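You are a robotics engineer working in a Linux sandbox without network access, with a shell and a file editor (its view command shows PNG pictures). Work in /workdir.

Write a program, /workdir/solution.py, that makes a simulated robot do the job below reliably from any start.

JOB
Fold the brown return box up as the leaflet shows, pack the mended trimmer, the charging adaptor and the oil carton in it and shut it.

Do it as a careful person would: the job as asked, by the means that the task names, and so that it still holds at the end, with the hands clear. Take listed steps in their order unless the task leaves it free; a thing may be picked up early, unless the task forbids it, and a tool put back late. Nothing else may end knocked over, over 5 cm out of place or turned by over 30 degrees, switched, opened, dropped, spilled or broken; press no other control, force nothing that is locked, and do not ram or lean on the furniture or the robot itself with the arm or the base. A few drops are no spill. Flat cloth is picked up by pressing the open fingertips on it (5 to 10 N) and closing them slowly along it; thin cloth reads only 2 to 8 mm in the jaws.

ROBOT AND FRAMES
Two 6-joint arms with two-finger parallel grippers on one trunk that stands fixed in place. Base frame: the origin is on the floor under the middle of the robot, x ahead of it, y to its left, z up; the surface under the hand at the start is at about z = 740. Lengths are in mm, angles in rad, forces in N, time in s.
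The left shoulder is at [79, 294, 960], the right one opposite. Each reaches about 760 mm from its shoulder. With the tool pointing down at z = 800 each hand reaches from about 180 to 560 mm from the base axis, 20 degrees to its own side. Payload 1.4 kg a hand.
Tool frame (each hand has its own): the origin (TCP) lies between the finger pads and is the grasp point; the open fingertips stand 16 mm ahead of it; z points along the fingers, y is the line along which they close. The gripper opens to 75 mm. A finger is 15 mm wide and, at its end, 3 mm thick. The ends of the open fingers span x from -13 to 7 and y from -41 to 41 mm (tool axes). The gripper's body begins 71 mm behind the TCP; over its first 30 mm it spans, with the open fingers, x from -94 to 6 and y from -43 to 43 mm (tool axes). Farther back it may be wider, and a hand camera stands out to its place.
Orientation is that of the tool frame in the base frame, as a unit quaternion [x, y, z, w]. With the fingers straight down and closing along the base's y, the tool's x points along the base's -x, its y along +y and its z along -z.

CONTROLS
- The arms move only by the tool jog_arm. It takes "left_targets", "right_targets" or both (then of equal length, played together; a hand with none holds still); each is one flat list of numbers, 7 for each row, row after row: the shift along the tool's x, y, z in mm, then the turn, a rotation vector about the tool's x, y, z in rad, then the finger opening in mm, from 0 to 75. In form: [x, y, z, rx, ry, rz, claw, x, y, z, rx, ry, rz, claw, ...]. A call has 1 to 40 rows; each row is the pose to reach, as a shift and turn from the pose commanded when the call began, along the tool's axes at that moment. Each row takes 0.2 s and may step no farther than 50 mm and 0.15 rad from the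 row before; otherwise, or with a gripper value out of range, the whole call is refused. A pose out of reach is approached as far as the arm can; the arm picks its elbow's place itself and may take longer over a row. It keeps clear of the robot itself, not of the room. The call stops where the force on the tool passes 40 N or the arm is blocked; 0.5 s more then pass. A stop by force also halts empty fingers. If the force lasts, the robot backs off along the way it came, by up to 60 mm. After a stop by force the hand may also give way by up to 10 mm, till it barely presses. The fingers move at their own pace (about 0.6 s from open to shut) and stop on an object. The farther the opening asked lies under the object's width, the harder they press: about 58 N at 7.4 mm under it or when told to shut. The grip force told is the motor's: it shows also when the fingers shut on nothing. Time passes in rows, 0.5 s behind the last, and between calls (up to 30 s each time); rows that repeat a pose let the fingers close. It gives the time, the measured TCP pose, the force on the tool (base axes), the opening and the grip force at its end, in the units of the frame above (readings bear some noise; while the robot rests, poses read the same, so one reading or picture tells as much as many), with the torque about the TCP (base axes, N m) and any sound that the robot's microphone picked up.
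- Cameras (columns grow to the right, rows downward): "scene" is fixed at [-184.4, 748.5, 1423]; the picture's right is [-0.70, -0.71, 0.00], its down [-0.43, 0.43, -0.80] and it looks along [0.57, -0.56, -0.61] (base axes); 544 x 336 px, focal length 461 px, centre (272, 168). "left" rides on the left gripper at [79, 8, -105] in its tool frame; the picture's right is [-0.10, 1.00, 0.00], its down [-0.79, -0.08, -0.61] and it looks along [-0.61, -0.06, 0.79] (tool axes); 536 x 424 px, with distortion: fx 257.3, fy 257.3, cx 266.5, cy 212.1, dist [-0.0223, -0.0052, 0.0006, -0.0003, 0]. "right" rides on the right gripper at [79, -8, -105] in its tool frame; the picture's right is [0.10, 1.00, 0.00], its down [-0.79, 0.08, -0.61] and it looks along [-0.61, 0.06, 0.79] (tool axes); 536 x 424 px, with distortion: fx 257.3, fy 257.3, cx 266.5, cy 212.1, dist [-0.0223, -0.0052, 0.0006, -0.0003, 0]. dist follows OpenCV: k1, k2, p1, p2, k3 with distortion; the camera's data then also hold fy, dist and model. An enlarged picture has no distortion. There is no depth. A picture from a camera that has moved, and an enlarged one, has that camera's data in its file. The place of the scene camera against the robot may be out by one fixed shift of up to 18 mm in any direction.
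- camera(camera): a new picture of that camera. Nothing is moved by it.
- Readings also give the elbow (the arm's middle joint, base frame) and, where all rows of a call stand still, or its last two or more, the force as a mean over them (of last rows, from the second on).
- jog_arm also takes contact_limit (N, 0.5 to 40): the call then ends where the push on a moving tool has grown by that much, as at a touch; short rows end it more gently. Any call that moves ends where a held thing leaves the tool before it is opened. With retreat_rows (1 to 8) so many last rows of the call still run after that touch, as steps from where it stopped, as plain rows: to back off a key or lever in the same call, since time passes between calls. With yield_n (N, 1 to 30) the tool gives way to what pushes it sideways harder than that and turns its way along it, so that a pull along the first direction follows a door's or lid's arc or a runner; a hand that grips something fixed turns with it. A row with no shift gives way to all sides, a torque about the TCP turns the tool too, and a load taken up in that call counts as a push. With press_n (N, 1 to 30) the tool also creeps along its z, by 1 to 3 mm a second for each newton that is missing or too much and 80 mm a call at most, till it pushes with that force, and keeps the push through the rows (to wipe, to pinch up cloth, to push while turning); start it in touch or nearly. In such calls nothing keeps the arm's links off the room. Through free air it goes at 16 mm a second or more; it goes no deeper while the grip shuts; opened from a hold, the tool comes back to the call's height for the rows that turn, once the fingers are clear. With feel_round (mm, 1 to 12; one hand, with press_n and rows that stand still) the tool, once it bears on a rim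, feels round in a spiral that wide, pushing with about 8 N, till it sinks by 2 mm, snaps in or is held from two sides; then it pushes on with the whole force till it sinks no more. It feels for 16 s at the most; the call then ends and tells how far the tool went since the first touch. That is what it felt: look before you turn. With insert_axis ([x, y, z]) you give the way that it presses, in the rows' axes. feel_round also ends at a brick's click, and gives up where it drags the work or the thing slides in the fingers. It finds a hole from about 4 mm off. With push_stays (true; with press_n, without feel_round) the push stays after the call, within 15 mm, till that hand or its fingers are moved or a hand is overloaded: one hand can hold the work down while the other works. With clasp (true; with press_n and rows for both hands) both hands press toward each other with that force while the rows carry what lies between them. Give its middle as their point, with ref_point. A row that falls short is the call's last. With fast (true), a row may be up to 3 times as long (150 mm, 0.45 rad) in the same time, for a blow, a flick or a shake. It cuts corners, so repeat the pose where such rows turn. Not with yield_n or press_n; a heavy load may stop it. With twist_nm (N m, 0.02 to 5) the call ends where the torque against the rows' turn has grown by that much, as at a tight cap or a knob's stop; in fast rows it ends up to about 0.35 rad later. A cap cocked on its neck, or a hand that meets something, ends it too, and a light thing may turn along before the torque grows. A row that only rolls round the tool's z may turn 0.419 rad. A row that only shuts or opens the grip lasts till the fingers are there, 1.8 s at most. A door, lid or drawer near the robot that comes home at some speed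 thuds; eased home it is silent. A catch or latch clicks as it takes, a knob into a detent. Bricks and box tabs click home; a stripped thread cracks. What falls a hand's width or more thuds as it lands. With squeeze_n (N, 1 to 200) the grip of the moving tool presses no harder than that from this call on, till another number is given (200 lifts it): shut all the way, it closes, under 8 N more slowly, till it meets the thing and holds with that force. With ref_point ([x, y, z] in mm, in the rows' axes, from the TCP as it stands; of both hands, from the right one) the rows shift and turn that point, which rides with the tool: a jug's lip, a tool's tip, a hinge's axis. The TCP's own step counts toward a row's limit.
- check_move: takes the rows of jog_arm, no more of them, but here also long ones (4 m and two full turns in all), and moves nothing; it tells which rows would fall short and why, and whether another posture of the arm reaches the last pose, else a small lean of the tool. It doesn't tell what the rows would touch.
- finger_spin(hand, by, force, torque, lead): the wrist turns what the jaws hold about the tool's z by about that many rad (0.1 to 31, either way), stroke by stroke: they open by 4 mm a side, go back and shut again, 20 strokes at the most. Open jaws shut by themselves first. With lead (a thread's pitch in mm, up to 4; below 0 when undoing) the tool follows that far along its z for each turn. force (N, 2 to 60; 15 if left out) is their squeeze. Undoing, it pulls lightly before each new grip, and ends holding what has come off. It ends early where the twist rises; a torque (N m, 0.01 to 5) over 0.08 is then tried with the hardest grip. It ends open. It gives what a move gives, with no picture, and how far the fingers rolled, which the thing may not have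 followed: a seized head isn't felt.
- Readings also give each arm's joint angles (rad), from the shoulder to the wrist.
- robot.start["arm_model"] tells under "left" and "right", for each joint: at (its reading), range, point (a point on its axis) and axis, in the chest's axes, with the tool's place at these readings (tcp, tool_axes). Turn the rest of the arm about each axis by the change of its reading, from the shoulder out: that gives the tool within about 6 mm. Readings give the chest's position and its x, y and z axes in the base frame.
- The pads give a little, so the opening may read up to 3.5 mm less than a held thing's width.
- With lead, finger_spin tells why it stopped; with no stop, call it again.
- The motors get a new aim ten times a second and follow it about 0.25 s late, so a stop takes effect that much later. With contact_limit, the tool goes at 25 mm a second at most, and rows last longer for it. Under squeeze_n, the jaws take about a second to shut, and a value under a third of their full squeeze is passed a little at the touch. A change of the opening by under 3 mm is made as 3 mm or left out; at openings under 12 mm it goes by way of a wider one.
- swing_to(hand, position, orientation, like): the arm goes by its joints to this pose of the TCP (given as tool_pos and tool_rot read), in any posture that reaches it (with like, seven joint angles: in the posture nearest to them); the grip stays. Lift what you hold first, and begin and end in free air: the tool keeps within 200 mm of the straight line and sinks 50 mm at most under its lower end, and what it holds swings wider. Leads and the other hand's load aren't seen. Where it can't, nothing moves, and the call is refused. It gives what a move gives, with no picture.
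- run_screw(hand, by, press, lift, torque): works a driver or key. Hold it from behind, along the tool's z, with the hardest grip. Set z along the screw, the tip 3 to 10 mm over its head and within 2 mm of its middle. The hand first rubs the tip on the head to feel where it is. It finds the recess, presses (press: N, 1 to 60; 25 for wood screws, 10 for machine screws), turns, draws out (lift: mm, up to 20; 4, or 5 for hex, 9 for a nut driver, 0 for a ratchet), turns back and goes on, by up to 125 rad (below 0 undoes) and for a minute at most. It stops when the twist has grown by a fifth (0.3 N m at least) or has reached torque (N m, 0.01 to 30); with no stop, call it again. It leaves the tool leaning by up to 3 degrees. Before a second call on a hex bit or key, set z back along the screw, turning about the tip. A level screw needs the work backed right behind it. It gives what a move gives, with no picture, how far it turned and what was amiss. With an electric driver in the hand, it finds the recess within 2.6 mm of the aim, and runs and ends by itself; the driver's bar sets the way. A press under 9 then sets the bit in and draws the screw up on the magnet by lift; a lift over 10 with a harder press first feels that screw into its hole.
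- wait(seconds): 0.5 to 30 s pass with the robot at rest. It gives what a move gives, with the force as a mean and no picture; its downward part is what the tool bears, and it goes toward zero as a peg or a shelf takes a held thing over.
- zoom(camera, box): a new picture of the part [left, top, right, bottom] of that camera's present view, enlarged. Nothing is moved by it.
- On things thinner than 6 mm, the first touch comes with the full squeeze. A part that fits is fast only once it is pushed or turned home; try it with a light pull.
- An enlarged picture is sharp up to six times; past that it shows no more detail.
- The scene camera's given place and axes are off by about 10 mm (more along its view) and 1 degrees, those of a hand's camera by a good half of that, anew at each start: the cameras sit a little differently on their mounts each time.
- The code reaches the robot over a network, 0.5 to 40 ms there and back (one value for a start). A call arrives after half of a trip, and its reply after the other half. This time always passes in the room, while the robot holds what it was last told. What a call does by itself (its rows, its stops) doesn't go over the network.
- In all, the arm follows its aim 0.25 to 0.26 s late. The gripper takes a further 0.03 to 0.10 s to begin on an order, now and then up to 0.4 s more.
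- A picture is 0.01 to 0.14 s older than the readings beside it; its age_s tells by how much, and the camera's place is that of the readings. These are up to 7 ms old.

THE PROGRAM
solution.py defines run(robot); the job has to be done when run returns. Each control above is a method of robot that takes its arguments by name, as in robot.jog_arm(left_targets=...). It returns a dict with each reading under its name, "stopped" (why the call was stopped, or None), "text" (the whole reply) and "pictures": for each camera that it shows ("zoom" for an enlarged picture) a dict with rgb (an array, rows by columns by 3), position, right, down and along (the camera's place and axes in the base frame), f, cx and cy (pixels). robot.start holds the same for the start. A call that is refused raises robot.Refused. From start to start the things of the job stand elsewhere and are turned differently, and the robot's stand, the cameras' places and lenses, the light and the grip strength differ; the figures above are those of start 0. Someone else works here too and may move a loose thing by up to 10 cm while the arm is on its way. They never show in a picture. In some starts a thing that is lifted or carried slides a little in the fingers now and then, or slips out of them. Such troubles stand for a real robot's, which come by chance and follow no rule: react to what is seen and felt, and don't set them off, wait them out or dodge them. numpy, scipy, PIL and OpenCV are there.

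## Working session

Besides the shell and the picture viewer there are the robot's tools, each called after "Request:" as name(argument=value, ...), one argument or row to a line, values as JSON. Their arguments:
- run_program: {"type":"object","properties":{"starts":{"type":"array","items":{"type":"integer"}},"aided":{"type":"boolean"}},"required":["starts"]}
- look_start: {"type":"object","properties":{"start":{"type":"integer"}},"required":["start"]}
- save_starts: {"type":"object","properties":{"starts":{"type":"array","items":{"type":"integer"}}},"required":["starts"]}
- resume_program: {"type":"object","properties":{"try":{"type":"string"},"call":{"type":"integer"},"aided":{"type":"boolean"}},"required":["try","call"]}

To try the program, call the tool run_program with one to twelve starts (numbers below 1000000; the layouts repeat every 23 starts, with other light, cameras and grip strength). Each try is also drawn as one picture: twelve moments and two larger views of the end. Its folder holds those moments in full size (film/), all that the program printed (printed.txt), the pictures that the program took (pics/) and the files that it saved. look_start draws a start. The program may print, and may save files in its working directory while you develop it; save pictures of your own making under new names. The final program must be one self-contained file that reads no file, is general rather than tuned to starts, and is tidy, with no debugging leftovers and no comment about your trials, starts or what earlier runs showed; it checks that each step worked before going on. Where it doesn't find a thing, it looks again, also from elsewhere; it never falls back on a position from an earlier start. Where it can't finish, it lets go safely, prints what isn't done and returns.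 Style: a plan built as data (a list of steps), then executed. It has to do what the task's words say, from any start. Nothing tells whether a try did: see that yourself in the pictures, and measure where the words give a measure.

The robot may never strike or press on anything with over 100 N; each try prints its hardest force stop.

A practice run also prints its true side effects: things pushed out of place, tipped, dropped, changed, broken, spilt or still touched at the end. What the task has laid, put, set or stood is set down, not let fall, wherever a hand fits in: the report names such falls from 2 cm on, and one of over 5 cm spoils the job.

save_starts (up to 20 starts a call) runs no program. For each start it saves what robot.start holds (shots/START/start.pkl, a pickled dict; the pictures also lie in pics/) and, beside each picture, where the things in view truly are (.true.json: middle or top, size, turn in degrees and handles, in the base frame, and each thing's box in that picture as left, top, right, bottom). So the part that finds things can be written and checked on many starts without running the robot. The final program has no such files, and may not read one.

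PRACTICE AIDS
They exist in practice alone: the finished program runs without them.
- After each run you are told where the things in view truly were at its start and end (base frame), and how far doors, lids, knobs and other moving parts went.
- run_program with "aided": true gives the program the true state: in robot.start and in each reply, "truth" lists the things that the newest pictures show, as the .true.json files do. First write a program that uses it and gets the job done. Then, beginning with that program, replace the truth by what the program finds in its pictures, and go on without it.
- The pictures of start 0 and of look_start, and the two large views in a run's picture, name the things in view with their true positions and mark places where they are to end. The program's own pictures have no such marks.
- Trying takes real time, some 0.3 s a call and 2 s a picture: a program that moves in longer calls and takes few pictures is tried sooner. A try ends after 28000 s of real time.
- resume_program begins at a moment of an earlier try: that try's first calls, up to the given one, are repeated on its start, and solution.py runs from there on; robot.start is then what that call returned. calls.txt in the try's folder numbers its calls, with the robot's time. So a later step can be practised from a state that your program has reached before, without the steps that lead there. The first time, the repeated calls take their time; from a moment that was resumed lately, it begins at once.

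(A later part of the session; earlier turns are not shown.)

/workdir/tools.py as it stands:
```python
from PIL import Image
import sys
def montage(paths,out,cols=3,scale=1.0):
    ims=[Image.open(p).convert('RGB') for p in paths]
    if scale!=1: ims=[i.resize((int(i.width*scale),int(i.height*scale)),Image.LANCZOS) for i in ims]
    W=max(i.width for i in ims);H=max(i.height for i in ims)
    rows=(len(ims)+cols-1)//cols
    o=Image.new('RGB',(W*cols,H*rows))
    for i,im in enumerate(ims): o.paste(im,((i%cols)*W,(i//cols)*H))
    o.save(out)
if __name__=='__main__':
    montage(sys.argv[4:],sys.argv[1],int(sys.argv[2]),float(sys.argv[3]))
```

View /workdir/tmp/r.png

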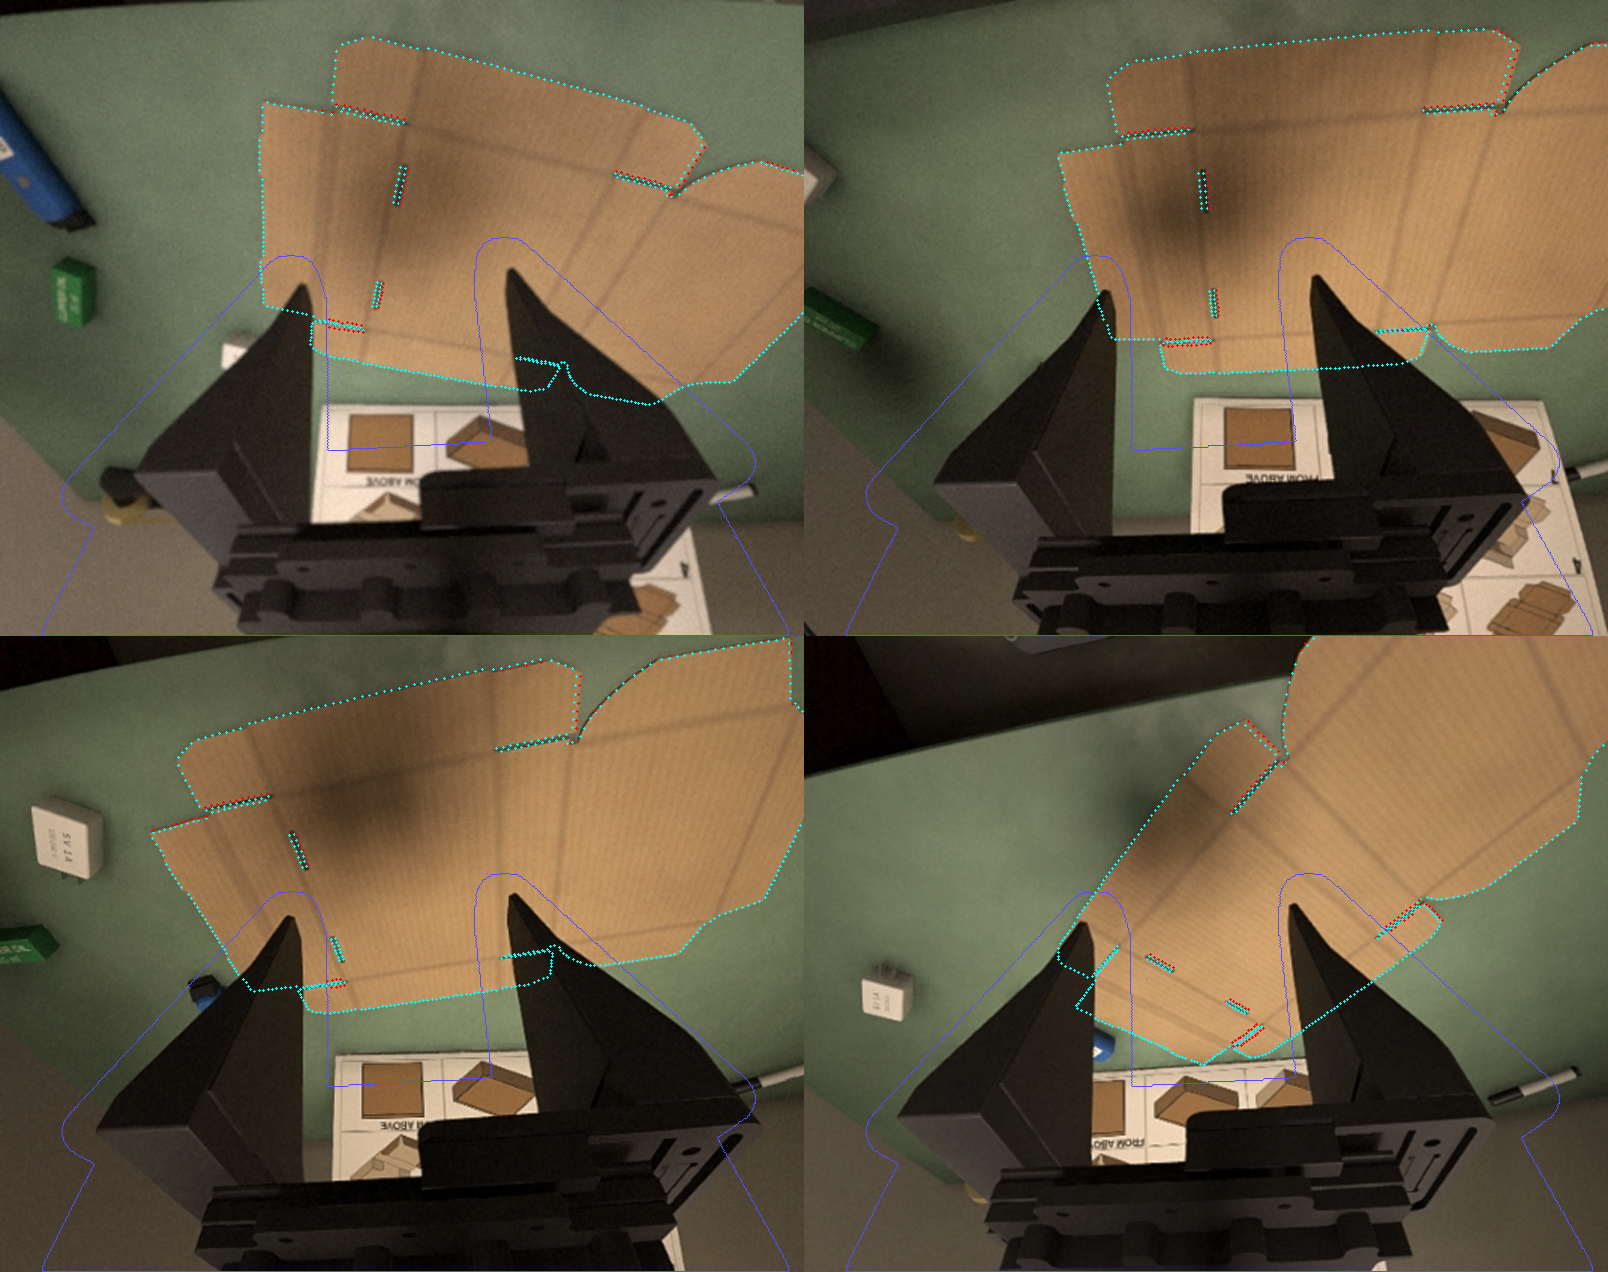

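```bash
cd /workdir; ls; ls dev runs; cat b.sh p.sh v.sh; cat dev/kin.py
```

```text
b.sh
dev
dv.py
p.sh
pics
runs
shots
solution.py
start0
t1.py
tmp
tools.py
v.sh
vt.py
dev:
base0.py
e1.py
e2.py
e3.py
e4.py
e5.py
e6.py
fitcol.py
kin.py
rig.py
see.py

runs:
003_start0
004_start4
005_start4
006_start4
007_start4
008_start1
009_start1
010_start1
011_start1
012_start4
#!/bin/bash
cd /workdir/dev; cat kin.py rig.py "$@" > ../solution.py
#!/bin/bash
cd /workdir; d=${D:-$(ls -d runs/* | sort | tail -1)}; cut -c1-${1:-220} $d/log.txt
#!/bin/bash
# usage: v.sh [pattern] [cols] [scale] [first] [count]: montage of newest run's pictures
cd /workdir; d=${D:-$(ls -d runs/* | sort | tail -1)}
python3 tools.py tmp/m.png ${2:-3} ${3:-1} $(ls $d/pics/*.png | grep -v '/000_' | grep -E "${1:-.}" | tail -n +${4:-1} | head -${5:-12})
ls $d/pics/*.png | grep -v '/000_' | grep -E "${1:-.}" | tail -n +${4:-1} | head -${5:-12} | xargs -n1 basename | tr '\n' ' '
import numpy as np
from scipy.spatial.transform import Rotation as Rot
def unit(v):
    v=np.asarray(v,float); return v/np.linalg.norm(v)
def pose(p,R):
    T=np.eye(4);T[:3,:3]=R;T[:3,3]=p;return T
def rv(v): return Rot.from_rotvec(v).as_matrix()
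def rz(d): return rv([0,0,np.radians(d)])
def ry(d): return rv([0,np.radians(d),0])
def rx(d): return rv([np.radians(d),0,0])
def inv(T):
    return pose(-T[:3,:3].T@T[:3,3],T[:3,:3].T)
DOWN=np.diag([-1.,1,-1])
UP=np.array([0,0,1.])
BASE={'left':np.array([60.,300,960]),'right':np.array([60.,-300,960])}
LO=np.array([-2.58,-1.536,0.035,-1.536,0.035,-2.059]);HI=np.array([2.58,2.059,3.054,1.536,3.107,2.059])
def ik(h,T):
    """returns q (yaw ccw, shoulder, elbow, pitch, yaw5, roll), stretch margin mm, points"""
    R=T[:3,:3]; W=T[:3,3]+R@[-44,0,-166.3]-BASE[h]
    a=np.arctan2(W[1],W[0]); er=np.array([np.cos(a),np.sin(a),0]); n=np.array([-er[1],er[0],0])
    z=R[:,2]; zp=z-n*(z@n); l4=unit(zp)
    P=W-74*l4; r=P@er-20; hgt=P[2]; d=np.hypot(r,hgt)
    L1,L2=264.,252.3
    c=np.clip((L1*L1+d*d-L2*L2)/(2*L1*d),-1,1)
    up=np.arctan2(hgt,r)+np.arccos(c)
    E=np.array([L1*np.cos(up),L1*np.sin(up)])
    fa=np.arctan2(hgt-E[1],r-E[0])-0.2402
    p4=np.arctan2(l4[2],l4@er)
    if p4>np.pi/2: p4-=2*np.pi
    q2=np.pi/2-up; q3=up-fa; q4=fa-p4
    q5=np.pi/2+np.arcsin(np.clip(z@n,-1,1))
    ax5=np.cross(l4,n)*-1
    x0=ax5*np.sign(ax5@np.cross(n,l4))
    q6=np.arctan2(np.cross(x0,R[:,0])@z,x0@R[:,0])
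    pts=dict(E=BASE[h]+er*(20+E[0])+UP*E[1],P=BASE[h]+P,W=BASE[h]+W,ax5=x0)
    return np.array([a,q2,q3,q4,q5,q6]),L1+L2-d,pts
def margin(h,T):
    q,m,_=ik(h,T)
    return min(np.degrees(np.min(np.minimum(q-LO,HI-q)[[0,1,3,4,5]])),m)
CAPS=[((2,3),[0,2,12,-8,10,-50,3]),((2,3),[-2,28,-55,-99,19,-52,3]),((0,1),[-98,59,-74,5,62,-74,3]),((0,),[-46,0,-100,-43,0,-186,30]),((0,),[99,0,-129,-20,0,-118,4]),
((4,),[-4,0,-14,74,0,4,30]),((4,),[-18,-7,-39,70,0,-25,31]),((5,),[-4,-4,9,-2,6,10,44]),((5,),[-25,0,0,-35,7,-240,31]),((6,),[5,0,0,0,0,-264,47])]
def capsules(h,T,w):
    q,m,p=ik(h,T); n=np.array([-np.sin(q[0]),np.cos(q[0]),0])
    l4=unit(p['W']-p['P']); F4=pose(p['W'],np.c_[-p['ax5'],n,l4])
    f=unit(p['P']-p['E']); F3=pose(p['P'],np.c_[np.cross(n,f),n,f])
    S=BASE[h]+20*np.array([n[1],-n[0],0]); u=unit(p['E']-S); F2=pose(p['E'],np.c_[np.cross(n,u),n,u])
    Ts=T.copy();Ts[:3,1]*=-1
    Fa=T.copy();Fa[:3,3]+=T[:3,1]*w/2; Fb=Ts.copy();Fb[:3,3]+=Ts[:3,1]*w/2
    F=[T,Ts,Fa,Fb,F4,F3,F2]
    return np.array([np.r_[F[f][:3,:3]@c[:3]+F[f][:3,3],F[f][:3,:3]@c[3:6]+F[f][:3,3],c[6]] for fs,c in CAPS for f in fs])
def segd(p,q,r,s):
    d1=q-p;d2=s-r;w=p-r;a=(d1*d1).sum(-1)+1e-9;e=(d2*d2).sum(-1)+1e-9;f=(d2*w).sum(-1);c=(d1*w).sum(-1);b=(d1*d2).sum(-1)
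    t=np.clip((b*f-c*e)/(a*e-b*b+1e-6),0,1);u=np.clip((b*t+f)/e,0,1);t=np.clip((b*u-c)/a,0,1)
    return np.linalg.norm(w+d1*t[...,None]-d2*u[...,None],axis=-1)
def gap(Tl,wl,Tr,wr):
    a=capsules('left',Tl,wl)[:,None];b=capsules('right',Tr,wr)[None]
    return (segd(a[...,:3],a[...,3:6],b[...,:3],b[...,3:6])-a[...,6]-b[...,6]).min()
def bodygap(h,T,w):
    c=capsules(h,T,w)[:-2]; t=np.linspace(0,1,6)[:,None,None]; p=c[:,:3]*(1-t)+c[:,3:6]*t
    d=np.stack([p[...,0]-163,np.maximum(p[...,2]-888,780-p[...,2]),np.abs(p[...,1])-434],-1)
    d=np.linalg.norm(np.maximum(d,0),axis=-1)+np.minimum(d.max(-1),0)
    d2=np.sqrt((p[...,0]-60)**2+(np.abs(p[...,1])-300)**2+np.maximum(p[...,2]-980,0)**2)-61
    return (np.minimum(d,d2)-c[:,6]).min()
```

```bash
cd /workdir; cat dev/rig.py; cat dev/see.py
```

```text
_LOG=open('log.txt','w',buffering=1)
_print=print
def print(*a): _print(*a,file=_LOG)
from PIL import Image
np.set_printoptions(precision=1,suppress=True,linewidth=200)
def frame(z,y):
    z=unit(z); y=unit(np.asarray(y,float)-z*(z@y)); return np.c_[np.cross(y,z),y,z]
def at(p,R,off=(0,0,16)): return pose(np.asarray(p,float)-R@np.asarray(off,float),R)
def shift(T,d): T=T.copy();T[:3,3]+=d;return T
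class Rig:
    def __init__(s,robot):
        s.robot=robot; s.r=robot.start
        s.cmd={h:s.meas(h) for h in('left','right')}
        s.w={h:min(75,s.r[h+'_width']) for h in('left','right')}
        s.n=0; s.quiet=False
    def meas(s,h): return pose(s.r[h+'_tool_pos'],Rot.from_quat(s.r[h+'_tool_rot']).as_matrix())
    def go(s,left=None,right=None,lw=None,rw=None,step=40,astep=0.14,hold=0,**kw):
        tg={'left':left,'right':right};ww={'left':lw,'right':rw}
        hs=[h for h in tg if tg[h] is not None or ww[h] is not None]
        for h in hs:
            if tg[h] is None: tg[h]=s.cmd[h]
            if not isinstance(tg[h],list): tg[h]=[tg[h]]
            if ww[h] is not None: s.w[h]=ww[h]
        K=max(len(tg[h]) for h in hs)
        rows={h:[] for h in hs}
        for k in range(K):
            n=1;D={}
            for h in hs:
                A=s.cmd[h] if k==0 else tg[h][min(k-1,len(tg[h])-1)]
                d=inv(A)@tg[h][min(k,len(tg[h])-1)]
                D[h]=(A,d[:3,3],Rot.from_matrix(d[:3,:3]).as_rotvec())
                n=max(n,int(np.ceil(np.linalg.norm(D[h][1])/step-1e-6)),int(np.ceil(np.linalg.norm(D[h][2])/astep-1e-6)))
            for h in hs:
                A,t,r=D[h]; rows[h]+=[A@pose(t*i/n,rv(r*i/n)) for i in range(1,n+1)]
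        for h in hs:
            rows[h]+=[rows[h][-1]]*hold
            m=min(margin(h,T) for T in rows[h])
            if m<-0.5: raise RuntimeError(f'margin {h} {m} {np.degrees(ik(h,rows[h][-1])[0])}')
        N=len(rows[hs[0]])
        for i in range(0,N,40):
            a={}
            for h in hs:
                a[h+'_targets']=[]
                for T in rows[h][i:i+40]:
                    d=inv(s.cmd[h])@T
                    a[h+'_targets']+=[float(x) for x in np.r_[d[:3,3],Rot.from_matrix(d[:3,:3]).as_rotvec(),s.w[h]]]
            s.r=s.robot.jog_arm(**a,**kw); s.n+=1
            for h in hs: s.cmd[h]=rows[h][i:i+40][-1]
            bad=[l for l in s.r['text'].split('\n') if 'out of reach' in l or 'ound' in l]
            if not s.quiet:
              for h in hs:
                m=s.meas(h)
                print(s.n,h[0],'cmd',s.cmd[h][:3,3],'err',m[:3,3]-s.cmd[h][:3,3],np.degrees(Rot.from_matrix(m[:3,:3]@s.cmd[h][:3,:3].T).as_rotvec()),'F',np.array(s.r[h+'_contact_force']),'w',s.r[h+'_width'],s.r['stopped'] or '',*bad)
            if s.r['stopped'] or any('reach' in l for l in bad):
                for h in hs: s.cmd[h]=s.meas(h)
                if bad and any('reach' in l for l in bad): raise RuntimeError(str(bad))
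                break
        return s.r
    def cam(s,c):
        s.n+=1; r=s.robot.camera(camera=c); s.tr(r); return r
    def tr(s,r):
        if 'truth' in r:
            t=r['truth']; t=t['things'] if isinstance(t,dict) else t
            s.T={x['name'].replace('brown return box','').strip():x for x in t}
            b=s.T.get('')
            print(s.n,'  box',b and (b['centre'],b['yaw'],b['tilt']),{''.join(w[0] for w in k.split())+('' if ' ' in k else 'id'):x['now'] for k,x in s.T.items() if 'now' in x and abs(x['now'])>0.6})
    def zoom(s,c,b):
        s.n+=1; r=s.robot.zoom(camera=c,box=b); return r
    def box(s):
        s.cam('scene'); b=s.T['']; return pose([b['centre'][0],b['centre'][1],740],rz(b['yaw']))
def P(B,u,v,z=0): return B[:3,:3]@[u,v,z]+B[:3,3]
def zat(g,c,X,half=50):
    p=g.robot.start['pictures']['scene'] if c=='scene' else g.cam(c)['pictures'][c]
    d=np.asarray(X)-p['position']; z=d@p['along']; x=p['f']*(d@p['right'])/z+p['cx']; y=p['f']*(d@p['down'])/z+p['cy']
    H,W=p['rgb'].shape[:2]; hh=half*H/W
    x=np.clip(x,half,W-half);y=np.clip(y,hh,H-hh)
    r=g.zoom(c,[int(x-half),int(y-hh),int(x+half),int(y+hh)]); g.tr(r); return r
import cv2
TABLE=740.
CARD=2.6
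def mirror(half): return list(half)+[(-u,v) for u,v in reversed(half)]
G=dict(su=153.,e0=104.,e1=151.5,ef=141.7,eb=140.,ech=9.5,ecv=20.,fw=101.5,iw0=98.,iw1=96.,iv=193.,tab=2.5,t0=40.,t1=72.,s0=38.,s1=74.,sv0=82.3,sv1=78.,bw=101.5,lw=97.5,
       w0=145.,wa=109.,wav=150.,wb=120.,wbv=160.,wc=131.,wcv=175.,w1=138.5,w1v=191.,w2v=277.,w3v=294.,f0=92.,f1=81.,fv=344.,sh=83.2)
def make_panels(G):
    g=type('g',(),G); X,Y=np.array([1.,0,0]),np.array([0,1.,0])
    P={'base':(None,None,None,mirror([(101.5,-86.7),(101.5,86.7)]))}
    P['front']=('base',(0,-86.7),-X,mirror([(g.fw,-137.7),(g.fw,-86.7)]))
    P['top']=('front',(0,-137.7),-X,mirror([(g.iw0,-144.4),(g.iw0,-137.7)]))
    P['inner']=('top',(0,-144.4),-X,mirror([(g.t0,-g.iv),(g.t0+1,-g.iv-g.tab),(g.t1-1,-g.iv-g.tab),(g.t1,-g.iv),(g.iw1,-g.iv),(g.iw0,-144.4)]))
    P['back']=('base',(0,86.7),X,mirror([(g.bw,86.7),(g.bw,137.6)]))
    P['lid']=('back',(0,137.6),X,mirror([(g.lw,137.6),(g.lw,301)]))
    P['flap']=('lid',(0,301),X,mirror([(g.f0,301),(g.f1,g.fv)]))
    for n,s in (('near',-1),('far',1)):
        def m(pts): return [(s*u,v) for u,v in pts][::s]
        P[n]=('base',(s*101.5,0),-s*Y,m([(101.5,-g.sh),(g.su,-g.sh),(g.su,g.sh),(101.5,g.sh)]))
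        P[n+' front ear']=(n,(0,-83.2),-X,m([(g.e0,-g.ef),(g.e1-g.ech,-g.ef),(g.e1,-g.ef+g.ecv),(g.e1,-83.2),(g.e0,-83.2)]))
        P[n+' back ear']=(n,(0,83.2),X,m([(g.e0,83.2),(g.e1,83.2),(g.e1,g.eb-g.ecv),(g.e1-g.ech,g.eb),(g.e0,g.eb)]))
        P[n+' wing']=('lid',(s*97.5,0),-s*Y,m([(97.5,g.w0),(g.wa,g.wav),(g.wb,g.wbv),(g.wc,g.wcv),(g.w1,g.w1v),(g.w1,g.w2v),(97.5,g.w3v)]))
    holes=[[(a,-g.sv0),(a,-g.sv1),(b,-g.sv1),(b,-g.sv0)] for a,b in ((g.s0,g.s1),(-g.s1,-g.s0))]
    return P,holes
PANELS,SLOTS=make_panels(G)
def inside(poly,q):
    poly=np.asarray(poly,float); a,b=poly[None],np.roll(poly,-1,0)[None]; q=q[:,None]
    cross=(a[...,1]>q[...,1])!=(b[...,1]>q[...,1])
    x=a[...,0]+(q[...,1]-a[...,1])*(b[...,0]-a[...,0])/np.where(cross,b[...,1]-a[...,1],1)
    return (cross&(q[...,0]<x)).sum(1)%2==1
def outline(panels,slots,counts=None,pitch=5.):
    out=[];cs=[]
    for name,poly in [(n,p[3]) for n,p in panels.items()]+[('base',s) for s in slots]:
        poly=np.array(poly,float)
        for a,b in zip(poly,np.roll(poly,-1,0)):
            L=np.linalg.norm(b-a); t=(b-a)/L; n=np.array([t[1],-t[0]])
            if counts is None:
                k=int((L-2)/pitch+0.5); s=(1+(L-2)*(np.arange(k)+.5)/max(k,1))/L; p=a+(b-a)*s[:,None]
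                if k:
                    cut=~np.any([inside(o[3],p+n*.6) for nn,o in panels.items() if nn!=name],0); s=s[cut]
                cs.append(s)
            else: s=counts[len(cs)]; cs.append(s)
            out+=[(list(panels).index(name),*(a+(b-a)*x),*n) for x in s]
    return np.array(out),cs
EDGES,_COUNTS=outline(PANELS,SLOTS)
def panel_poses(angles):
    T={}
    for n,(parent,pivot,axis,_) in PANELS.items():
        if parent is None: T[n]=pose([0,0,CARD/2],np.eye(3)); continue
        R=rv(axis*np.radians(angles.get(n,0.))); c=np.array([*pivot,0.])
        T[n]=T[parent]@pose(c-R@c,R)
    return T
def xf(T,p): return np.asarray(p,float)@T[:3,:3].T+T[:3,3]
def nudge(x): return pose(x[:3],rv(np.radians(x[3:6])))
MOUNT={h:pose([79,8*s,-105],np.array([[-.097*s,.9953,0],[-.787,-.0767*s,-.6121],[-.6093,-.0594*s,.7908]]).T) for h,s in (('left',1),('right',-1))}
for _h in MOUNT:
    _u,_s,_v=np.linalg.svd(MOUNT[_h][:3,:3]); MOUNT[_h][:3,:3]=_u@_v
class View:
    def __init__(s,pic,cast=None):
        s.rgb=np.asarray(pic['rgb'],np.float32); s.h,s.w=s.rgb.shape[:2]
        s.f=np.array([pic['f'],pic.get('fy',pic['f'])]); s.c=np.array([pic['cx'],pic['cy']])-.5
        s.dist=np.array(pic.get('dist',np.zeros(5)),float)
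        u,_,v=np.linalg.svd(np.c_[pic['right'],pic['down'],pic['along']]); s.told=pose(pic['position'],u@v)
        s.cast=s.find_cast(cast)
        s.bal=s.rgb/np.exp([s.cast[0],0,s.cast[1]]).astype(np.float32)
        s.brown=s.bal@np.float32([1,-.3,-.7]); s.lum=s.rgb.mean(-1)
    def find_cast(s,known):
        im=cv2.GaussianBlur(s.rgb,(0,0),1.5)[::2,::2]; im=im[(im.mean(-1)>35)&(im.max(-1)<250)]+1
        ea,eb=np.arange(-.4,.7,.01),np.arange(-.7,.2,.01)
        H=np.histogram2d(np.log(im[:,0]/im[:,1]),np.log(im[:,2]/im[:,1]),bins=[ea,eb])[0]; H=cv2.GaussianBlur(H,(0,0),2)
        S=np.sqrt(H)+np.sqrt(np.roll(H,(-33,12),(0,1)))
        c,r=(np.array([-.08,-.25]),.16) if known is None else (known,.05)
        A,B=np.meshgrid(ea[:-1]+.005,eb[:-1]+.005,indexing='ij'); S[np.hypot(A-c[0],B-c[1])>r]=-1
        i=np.unravel_index(S.argmax(),S.shape); return np.array([A[i],B[i]])
    def project(s,c):
        z=np.maximum(c[...,2:],1e-3); q=c[...,:2]/z; x,y=q[...,0],q[...,1]
        k1,k2,p1,p2,k3=s.dist; r2=np.minimum(x*x+y*y,3); k=1+r2*(k1+r2*(k2+r2*k3))
        return np.stack([x*k+2*p1*x*y+p2*(r2+2*x*x),y*k+p1*(r2+2*y*y)+2*p2*x*y],-1)*s.f+s.c
    def rays(s,px):
        px=np.asarray(px,float); q=(px-s.c)/s.f; one=np.ones(q.shape[:-1]+(1,))
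        for _ in range(4): q=q-(s.project(np.concatenate([q,one],-1))-px)/s.f
        return np.concatenate([q,one],-1)
    def within(s,px,m=3): return (px[...,0]>m)&(px[...,0]<s.w-1-m)&(px[...,1]>m)&(px[...,1]<s.h-1-m)
    def profile(s,img,p,n,R):
        t=np.c_[-n[:,1],n[:,0]]; d=np.arange(-R-4,R+4.1,.5); out=0
        for k in (-2,-1,0,1,2):
            q=((p+t*k*1.2)[:,None]+n[:,None]*d[None,:,None]).astype(np.float32)
            out=out+cv2.remap(img,q[...,0],q[...,1],cv2.INTER_LINEAR,borderMode=cv2.BORDER_REPLICATE)/5
        return out
    def find_edges(s,img,p,n,R,either=None,floor=4.,least=.1):
        """offset along n at which img drops, and the drop's strength"""
        pr=s.profile(img,p,n,R); k=np.arange(-8,9)*.5; ker=(-k*np.exp(-k*k/2/1.1**2)); ker/=ker[ker>0].sum()
        step=cv2.filter2D(pr,-1,ker[None].astype(np.float32))[:,8:-8]
        level=cv2.dilate(np.abs(pr),np.ones((1,13),np.uint8))[:,8:-8]
        sc=step/(level+floor)
        if either is not None: sc=np.where(either[:,None],np.abs(sc),sc)
        d=np.arange(-R,R+.1,.5); i=(sc*np.exp(-d*d/2/(R*1.1)**2)).argmax(1); ok=(i>0)&(i<len(d)-1); r=np.arange(len(i)); i=np.clip(i,1,len(d)-2)
        st=np.abs(step)
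        for _ in range(2): i=np.clip(i+np.argmax([st[r,i-1],st[r,i],st[r,i+1]],0)-1,1,len(d)-2)
        a,b,c=st[r,i-1],st[r,i],st[r,i+1]
        off=d[i]+.5*np.clip((a-c)/np.minimum(2*(a-2*b+c),-1e-6),-.5,.5)
        return off,np.where(ok&(sc[r,i]>least),sc[r,i],0)
def solve(fun,x,x0,sigma,weights,scale,rounds=3):
    """robust Gauss-Newton with a Gaussian prior; returns x, residuals, covariance"""
    for _ in range(rounds):
        r=fun(x); J=np.stack([(fun(x+e)-r)/.02 for e in np.eye(len(x))*.02],1)
        w=weights/(1+(r/scale)**2)**2
        H=J.T@(J*w[:,None])+np.diag(1/sigma**2)
        x=x-np.linalg.solve(H,J.T@(w*r)+(x-x0)/sigma**2)
    return x,fun(x),np.linalg.inv(H)
FINGER=np.array([(7,0,16),(-4,0,16),(7,3,16),(-4,3,16),(7,7.5,-12),(-28,7.5,-16),(-28,0,-16),(7,0,-66),(9,26,-66),(-58,0,-48),(-58,26,-50),(-58,0,-66)],float)
BODY=np.array([(x,y,z) for x in (-94,9) for y in (-52,52) for z in (-50 if x<0 else -64,-101)],float)
def hand_hulls(w):
    return [FINGER*[1,s,1]+[0,s*w/2,0] for s in (-1,1)]+[BODY]
def hull_mask(view,hulls,grow):
    m=np.zeros((view.h,view.w),np.uint8)
    for c in hulls:
        c=c[c[:,2]>5]
        if len(c)>2: cv2.fillConvexPoly(m,cv2.convexHull(np.clip(view.project(c),-3000,3000).astype(np.int32)),1)
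    return cv2.dilate(m,cv2.getStructuringElement(cv2.MORPH_ELLIPSE,(2*grow+1,2*grow+1)))
def hits(T,eye,X,skip,beyond=False):
    """which sight lines from eye to the points X meet a panel before (or beyond) them"""
    out=np.zeros(len(X),bool)
    for i,(n,Tp) in enumerate(T.items()):
        Ti=inv(Tp); e=xf(Ti,eye); p=xf(Ti,X); dz=e[2]-p[:,2]; s=e[2]/np.where(np.abs(dz)<1e-6,1e-6,dz)
        L=np.linalg.norm(p-e,axis=1)
        m=((s-1)*L>-4 if beyond else ((1-s)*L>1.5)&(s>0))&(skip!=i)
        if m.any(): out[m]|=inside(PANELS[n][3],(e+(p[m]-e)*s[m,None])[:,:2])
    return out
def edge_points(angles,side,E=None):
    E=EDGES if E is None else E
    T=np.array(list(panel_poses(angles).values()))[E[:,0].astype(int)]
    X=np.einsum('nij,nj->ni',T[:,:3,:3],np.c_[E[:,1:3],side*CARD/2])+T[:,:3,3]
    return X,T
def match_edges(view,C,angles,mask,R,E=None):
    """C: the camera in the box frame. Returns the edge samples in view, their side, image normals, found places, weights."""
    E=EDGES if E is None else E
    X,T=edge_points(angles,np.zeros(len(E)),E); eye=C[:3,3]; Ci=inv(C)
    side=np.sign(((eye-X)*T[:,:3,2]).sum(1)); X=X+T[:,:3,2]*(side*CARD/2)[:,None]
    N=np.einsum('nij,nj->ni',T[:,:3,:2],E[:,3:5]); c=xf(Ci,X); p=view.project(c)
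    t=view.project(xf(Ci,X+np.cross(T[:,:3,2],N)))-p; n=np.c_[t[:,1],-t[:,0]]; ln=np.linalg.norm(n,axis=1); n/=ln[:,None]+1e-9
    out=((view.project(xf(Ci,X+N))-p)*n).sum(1); n*=np.where(out<0,-1,1)[:,None]
    ok=(c[:,2]>25)&view.within(p,4)&(np.abs(out)>.12*view.f[0]/np.linalg.norm(c,axis=1))&(ln>.1)
    for k in (-.6,0,.6):
        q=np.clip(np.round(p+n*k*R),0,[view.w-1,view.h-1]).astype(int); ok&=mask[q[:,1],q[:,0]]==0
    I=np.flatnonzero(ok); P=panel_poses(angles); own=E[I,0]
    I=I[~(hits(P,eye,X[I],own)|hits(P,eye,X[I]-N[I]*2.5,own))]
    if not len(I): return I,side[I],n[I],p[I],np.zeros(0)
    on_card=hits(P,eye,X[I]+N[I]*1.5,E[I,0],beyond=True)
    cut_seen=(unit_rows(eye-X[I])*N[I]).sum(1)>.25
    off,sc=view.find_edges(view.brown,p[I],n[I],R,either=on_card&~cut_seen)
    w=np.minimum(sc/.35,1)*np.where(on_card&~cut_seen,.5,1)*np.minimum(ln[I]*5/4,1)
    return I,side[I],n[I],p[I]+n[I]*off[:,None],w
def unit_rows(v): return v/np.linalg.norm(v,axis=-1,keepdims=True)
def find_blank(view,C,mask):
    """coarse place of the flat blank from a camera at C (base frame): pose and score"""
    cell=5.; x,y=np.meshgrid(np.arange(-50,1000,cell),np.arange(-500,900,cell),indexing='ij')
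    c=xf(inv(C),np.stack([x,y,x*0+TABLE+CARD],-1)); p=view.project(c); q=p.astype(np.float32)
    ratio=cv2.GaussianBlur(view.brown,(0,0),1.2)/(cv2.GaussianBlur(view.bal[...,1],(0,0),1.2)+4)
    ev=np.where(ratio>.27,1.,np.where(view.lum>30,-1.,-.5)).astype(np.float32)*(mask==0)
    ev=cv2.remap(ev,q[...,0],q[...,1],cv2.INTER_LINEAR)*(view.within(p)&(c[...,2]>50)&(np.hypot(c[...,0],c[...,1])<1.6*c[...,2]))
    best=(-1e9,None)
    for yaw in np.arange(-45,76,3.):
        t=np.zeros((161,161),np.uint8)
        for P in PANELS.values(): cv2.fillPoly(t,[np.round(((np.array(P[3])@rz(yaw)[:2,:2].T)[:,::-1]/cell+80)*8).astype(np.int32)],1,shift=3)
        t=t+.999*(cv2.dilate(t,np.ones((7,7),np.uint8))-t)*-1.
        S=cv2.filter2D(ev.astype(np.float32),-1,t.astype(np.float32),borderType=cv2.BORDER_CONSTANT); i=np.unravel_index(S.argmax(),S.shape)
        if S[i]>best[0]: best=(S[i],pose([x[i],y[i],TABLE],rz(yaw)))
    return best[1],best[0]*cell*cell/1.3e5
def fit_box(view,C,angles,mask,free=None,shift=15.,turn=3.,radii=(16,10,6,3,2.5)):
    """refines the camera's pose C in the box frame and the free fold angles {name: sigma}"""
    free=free or {}; names=list(free); x0=np.r_[np.zeros(6),[angles.get(n,0.) for n in names]]; x=x0.copy()
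    sigma=np.r_[[shift]*3,[turn]*3,[free[n] for n in names]]
    def state(x): return C@nudge(x),{**angles,**dict(zip(names,x[6:]))}
    cov=np.diag(sigma**2); good=0; I=[]
    for R in radii:
        I,side,n,q,w=match_edges(view,*state(x),mask,R)
        if len(I)<8: return C,angles,dict(good=0,seen=len(I),cov=np.diag(sigma**2),rms=9.)
        def fun(x):
            Cx,a=state(x); return ((view.project(xf(inv(Cx),edge_points(a,side,EDGES[I])[0]))-q)*n).sum(1)
        x,r,cov=solve(fun,x,x0,sigma,w/(R/4+.5)**2,R*.5)
        good=(w>0)&(np.abs(r)<1.2)
    return (*state(x),dict(good=int(good.sum()),seen=len(I),cov=cov,rms=float(np.sqrt(np.mean(r[good]**2))) if good.any() else 9.,pts=(q,w,r)))
```

```bash
cd /workdir; cat vt.py dv.py t1.py tools.py; cat dev/e4.py; cat dev/e6.py
```

```text
import json, numpy as np, cv2
from PIL import Image
def load(p):
    d=json.load(open(p+'.json')); d={k:(np.array(v) if isinstance(v,list) else v) for k,v in d.items()}
    d['rgb']=np.array(Image.open(p+'.png').convert('RGB')); return d
def camT(p):
    T=np.eye(4); R=np.c_[p['right'],p['down'],p['along']]; u,s,vt=np.linalg.svd(R); T[:3,:3]=u@vt; T[:3,3]=p['position']; return T
def proj(p,X,T=None):
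    T=camT(p) if T is None else T
    c=(X-T[:3,3])@T[:3,:3]; x=c[...,0]/c[...,2]; y=c[...,1]/c[...,2]
    if 'dist' in p:
        k1,k2,p1,p2,k3=p['dist']; r2=np.minimum(x*x+y*y,4); f=1+k1*r2+k2*r2*r2
        x,y=x*f+2*p1*x*y+p2*(r2+2*x*x),y*f+p1*(r2+2*y*y)+2*p2*x*y
    return np.stack([p['f']*x+p['cx'],p.get('fy',p['f'])*y+p['cy']],-1)
def rect(ps,B,T=None,s=2.5,ur=(-170,170),vr=(-210,360),z=2.5):
    v,u=np.meshgrid(np.arange(vr[0],vr[1],1/s),np.arange(ur[0],ur[1],1/s))
    X=np.stack([u,v,u*0+z],-1)@B[:3,:3].T+B[:3,3]
    out=np.zeros(u.shape+(3,),np.uint8)
    for p in ps:
        q=(proj(p,X,T)-0.5).astype(np.float32); h,w=p['rgb'].shape[:2]
        im=cv2.remap(p['rgb'],q[...,0],q[...,1],cv2.INTER_CUBIC)
        m=(q[...,0]>2)&(q[...,0]<w-3)&(q[...,1]>2)&(q[...,1]<h-3); out[m]=im[m]
    return out
def truth(s):
    T={}
    for c in ['scene','left','right']:
        for t in json.load(open(f'/workdir/shots/{s}/pics/000_{c}.true.json'))['things']: T[t['name'].replace('brown return box','').strip()]=t
    return T
def trueB(s):
    T=truth(s); b=T['']; yaw=np.radians(b['yaw'])
    if 'back wall' in T and 'inner wall' in T:
        d=np.array(T['back wall']['centre'])-np.array(T['inner wall']['centre']); yaw=np.arctan2(d[1],d[0])-np.pi/2
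    B=np.eye(4);B[:2,:2]=[[np.cos(yaw),-np.sin(yaw)],[np.sin(yaw),np.cos(yaw)]];B[:3,3]=[b['centre'][0],b['centre'][1],740]; return B
import sys,pickle,json
from PIL import Image
from vt import load,truth,trueB
exec(open('/workdir/dev/kin.py').read()); exec(open('/workdir/dev/see.py').read())
np.set_printoptions(precision=2,suppress=True,linewidth=200)
def draw(view,C,angles,mask=None,info=None,sc=2):
    im=np.clip(view.rgb*130/np.percentile(view.lum,85),0,255).astype(np.uint8); im=cv2.resize(im,None,fx=sc,fy=sc,interpolation=cv2.INTER_CUBIC)
    if mask is not None:
        cs,_=cv2.findContours(cv2.resize(mask,None,fx=sc,fy=sc),cv2.RETR_LIST,cv2.CHAIN_APPROX_NONE); cv2.drawContours(im,cs,-1,(80,80,255),1)
    X,T=edge_points(angles,np.zeros(len(EDGES))); side=np.sign(((C[:3,3]-X)*T[:,:3,2]).sum(1)); X,_=edge_points(angles,side)
    c=xf(inv(C),X); vis=(c[:,2]>20)&~hits(panel_poses(angles),C[:3,3],X,EDGES[:,0]); p=view.project(c[vis])
    for a in p[view.within(p,0)]: cv2.circle(im,tuple(np.round((a+.5)*sc-.5).astype(int)),1,(0,255,255),-1)
    if info and 'pts' in info:
        for a,w,r in zip(*info['pts']):
            if w<=0 or abs(r)>1.2: cv2.circle(im,tuple(np.round((a+.5)*sc-.5).astype(int)),1,(255,0,0),-1)
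    return im
def tile(ims,cols,path='/workdir/tmp/r.png'):
    ims=list(ims)+[ims[0]*0]*(-len(ims)%cols)
    Image.fromarray(np.vstack([np.hstack(ims[i:i+cols]) for i in range(0,len(ims),cols)])).save(path)
def toolT(d,h): return pose(d[h+'_tool_pos'],Rot.from_quat(d[h+'_tool_rot']).as_matrix())
from dv import *
import time
ims=[]
for s in range(23):
    d=pickle.load(open(f'shots/{s}/start.pkl','rb')); h='left'; t=time.time()
    v=View(d['pictures'][h]); mask=hull_mask(v,[xf(inv(MOUNT[h]),c) for c in hand_hulls(75)],16)
    B,sc=find_blank(v,v.told,mask)
    C,a,info=fit_box(v,inv(B)@v.told,{},mask,shift=30,turn=4)
    Ct=trueB(s)@C; e=inv(v.told)@Ct
    print(s,v.cast,round(sc,2),info['good'],info['seen'],round(info['rms'],2),'dp',Ct[:3,3]-v.told[:3,3],'dr',np.degrees(Rot.from_matrix(Ct[:3,:3]@v.told[:3,:3].T).as_rotvec()),np.sqrt(np.diag(info['cov']))[:3],round(time.time()-t,1))
    if s in (0,3,5,12): ims.append(draw(v,C,a,mask,info,1.5))
tile(ims,2)
from PIL import Image
import sys
def montage(paths,out,cols=3,scale=1.0):
    ims=[Image.open(p).convert('RGB') for p in paths]
    if scale!=1: ims=[i.resize((int(i.width*scale),int(i.height*scale)),Image.LANCZOS) for i in ims]
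    W=max(i.width for i in ims);H=max(i.height for i in ims)
    rows=(len(ims)+cols-1)//cols
    o=Image.new('RGB',(W*cols,H*rows))
    for i,im in enumerate(ims): o.paste(im,((i%cols)*W,(i//cols)*H))
    o.save(out)
if __name__=='__main__':
    montage(sys.argv[4:],sys.argv[1],int(sys.argv[2]),float(sys.argv[3]))
def run(robot):
    g=Rig(robot)
    B=g.box()
    n=B[:3,0]
    def T(u,z,deg,v=0):
        a=np.radians(deg)
        R=rx(20)@frame(-UP*np.cos(a)+n*np.sin(a),-n)
        return at(P(B,u,v,z),R,(0,37.5,16))
    Rh=rx(-30)@rz(-20)@ry(-15)@DOWN
    L=at(P(B,85,0,0),Rh)
    for deg in (0,20,40): print(gap(L,0,T(-140,0,deg),75),margin('left',L),margin('right',T(-160,0,deg)),bodygap('right',T(-165,0,deg),75))
    g.go(left=shift(L,[0,0,40]),lw=0,right=pose([300,-150,900],rz(50)@DOWN))
    g.go(left=shift(L,[0,0,-35]),step=10)
    for deg in (0,20,40):
        g.go(right=T(-165,40,deg))
        g.go(right=T(-165,-3,deg),step=10,hold=1)
        g.go(right=T(-138,-2,deg),step=5,hold=1)
        g.cam('right')
        for th in (10,20,30):
            t=np.radians(th)
            g.go(right=T(-101.5-36*np.cos(t),51*np.sin(t),deg),step=3)
            g.cam('right')
        g.go(right=T(-170,30,deg))
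        g.cam('right')
def run(robot):
    g=Rig(robot)
    g.go(left=pose([400,160,830],rz(-20)@DOWN),right=pose([330,-60,830],rz(20)@DOWN))
    for h in ('left','right'):
        for w in (75,40,0):
            g.go(**{h[0]+'w':w},hold=3)
            g.cam(h)
            if w==75:
                g.zoom(h,[150,150,250,230]);g.zoom(h,[290,150,390,230])
            g.zoom(h,[166,150,366,308])
    # views of the right gripper from the scene camera
    g.go(left=pose([330,330,900],DOWN))
    for yaw in (-50,-5,40,85,130):
        g.go(right=pose([330,-150,830],rz(yaw)@DOWN),rw=75,hold=2)
        zat(g,'scene',[330,-150,880],110); zat(g,'scene',[330,-150,830],45)
```

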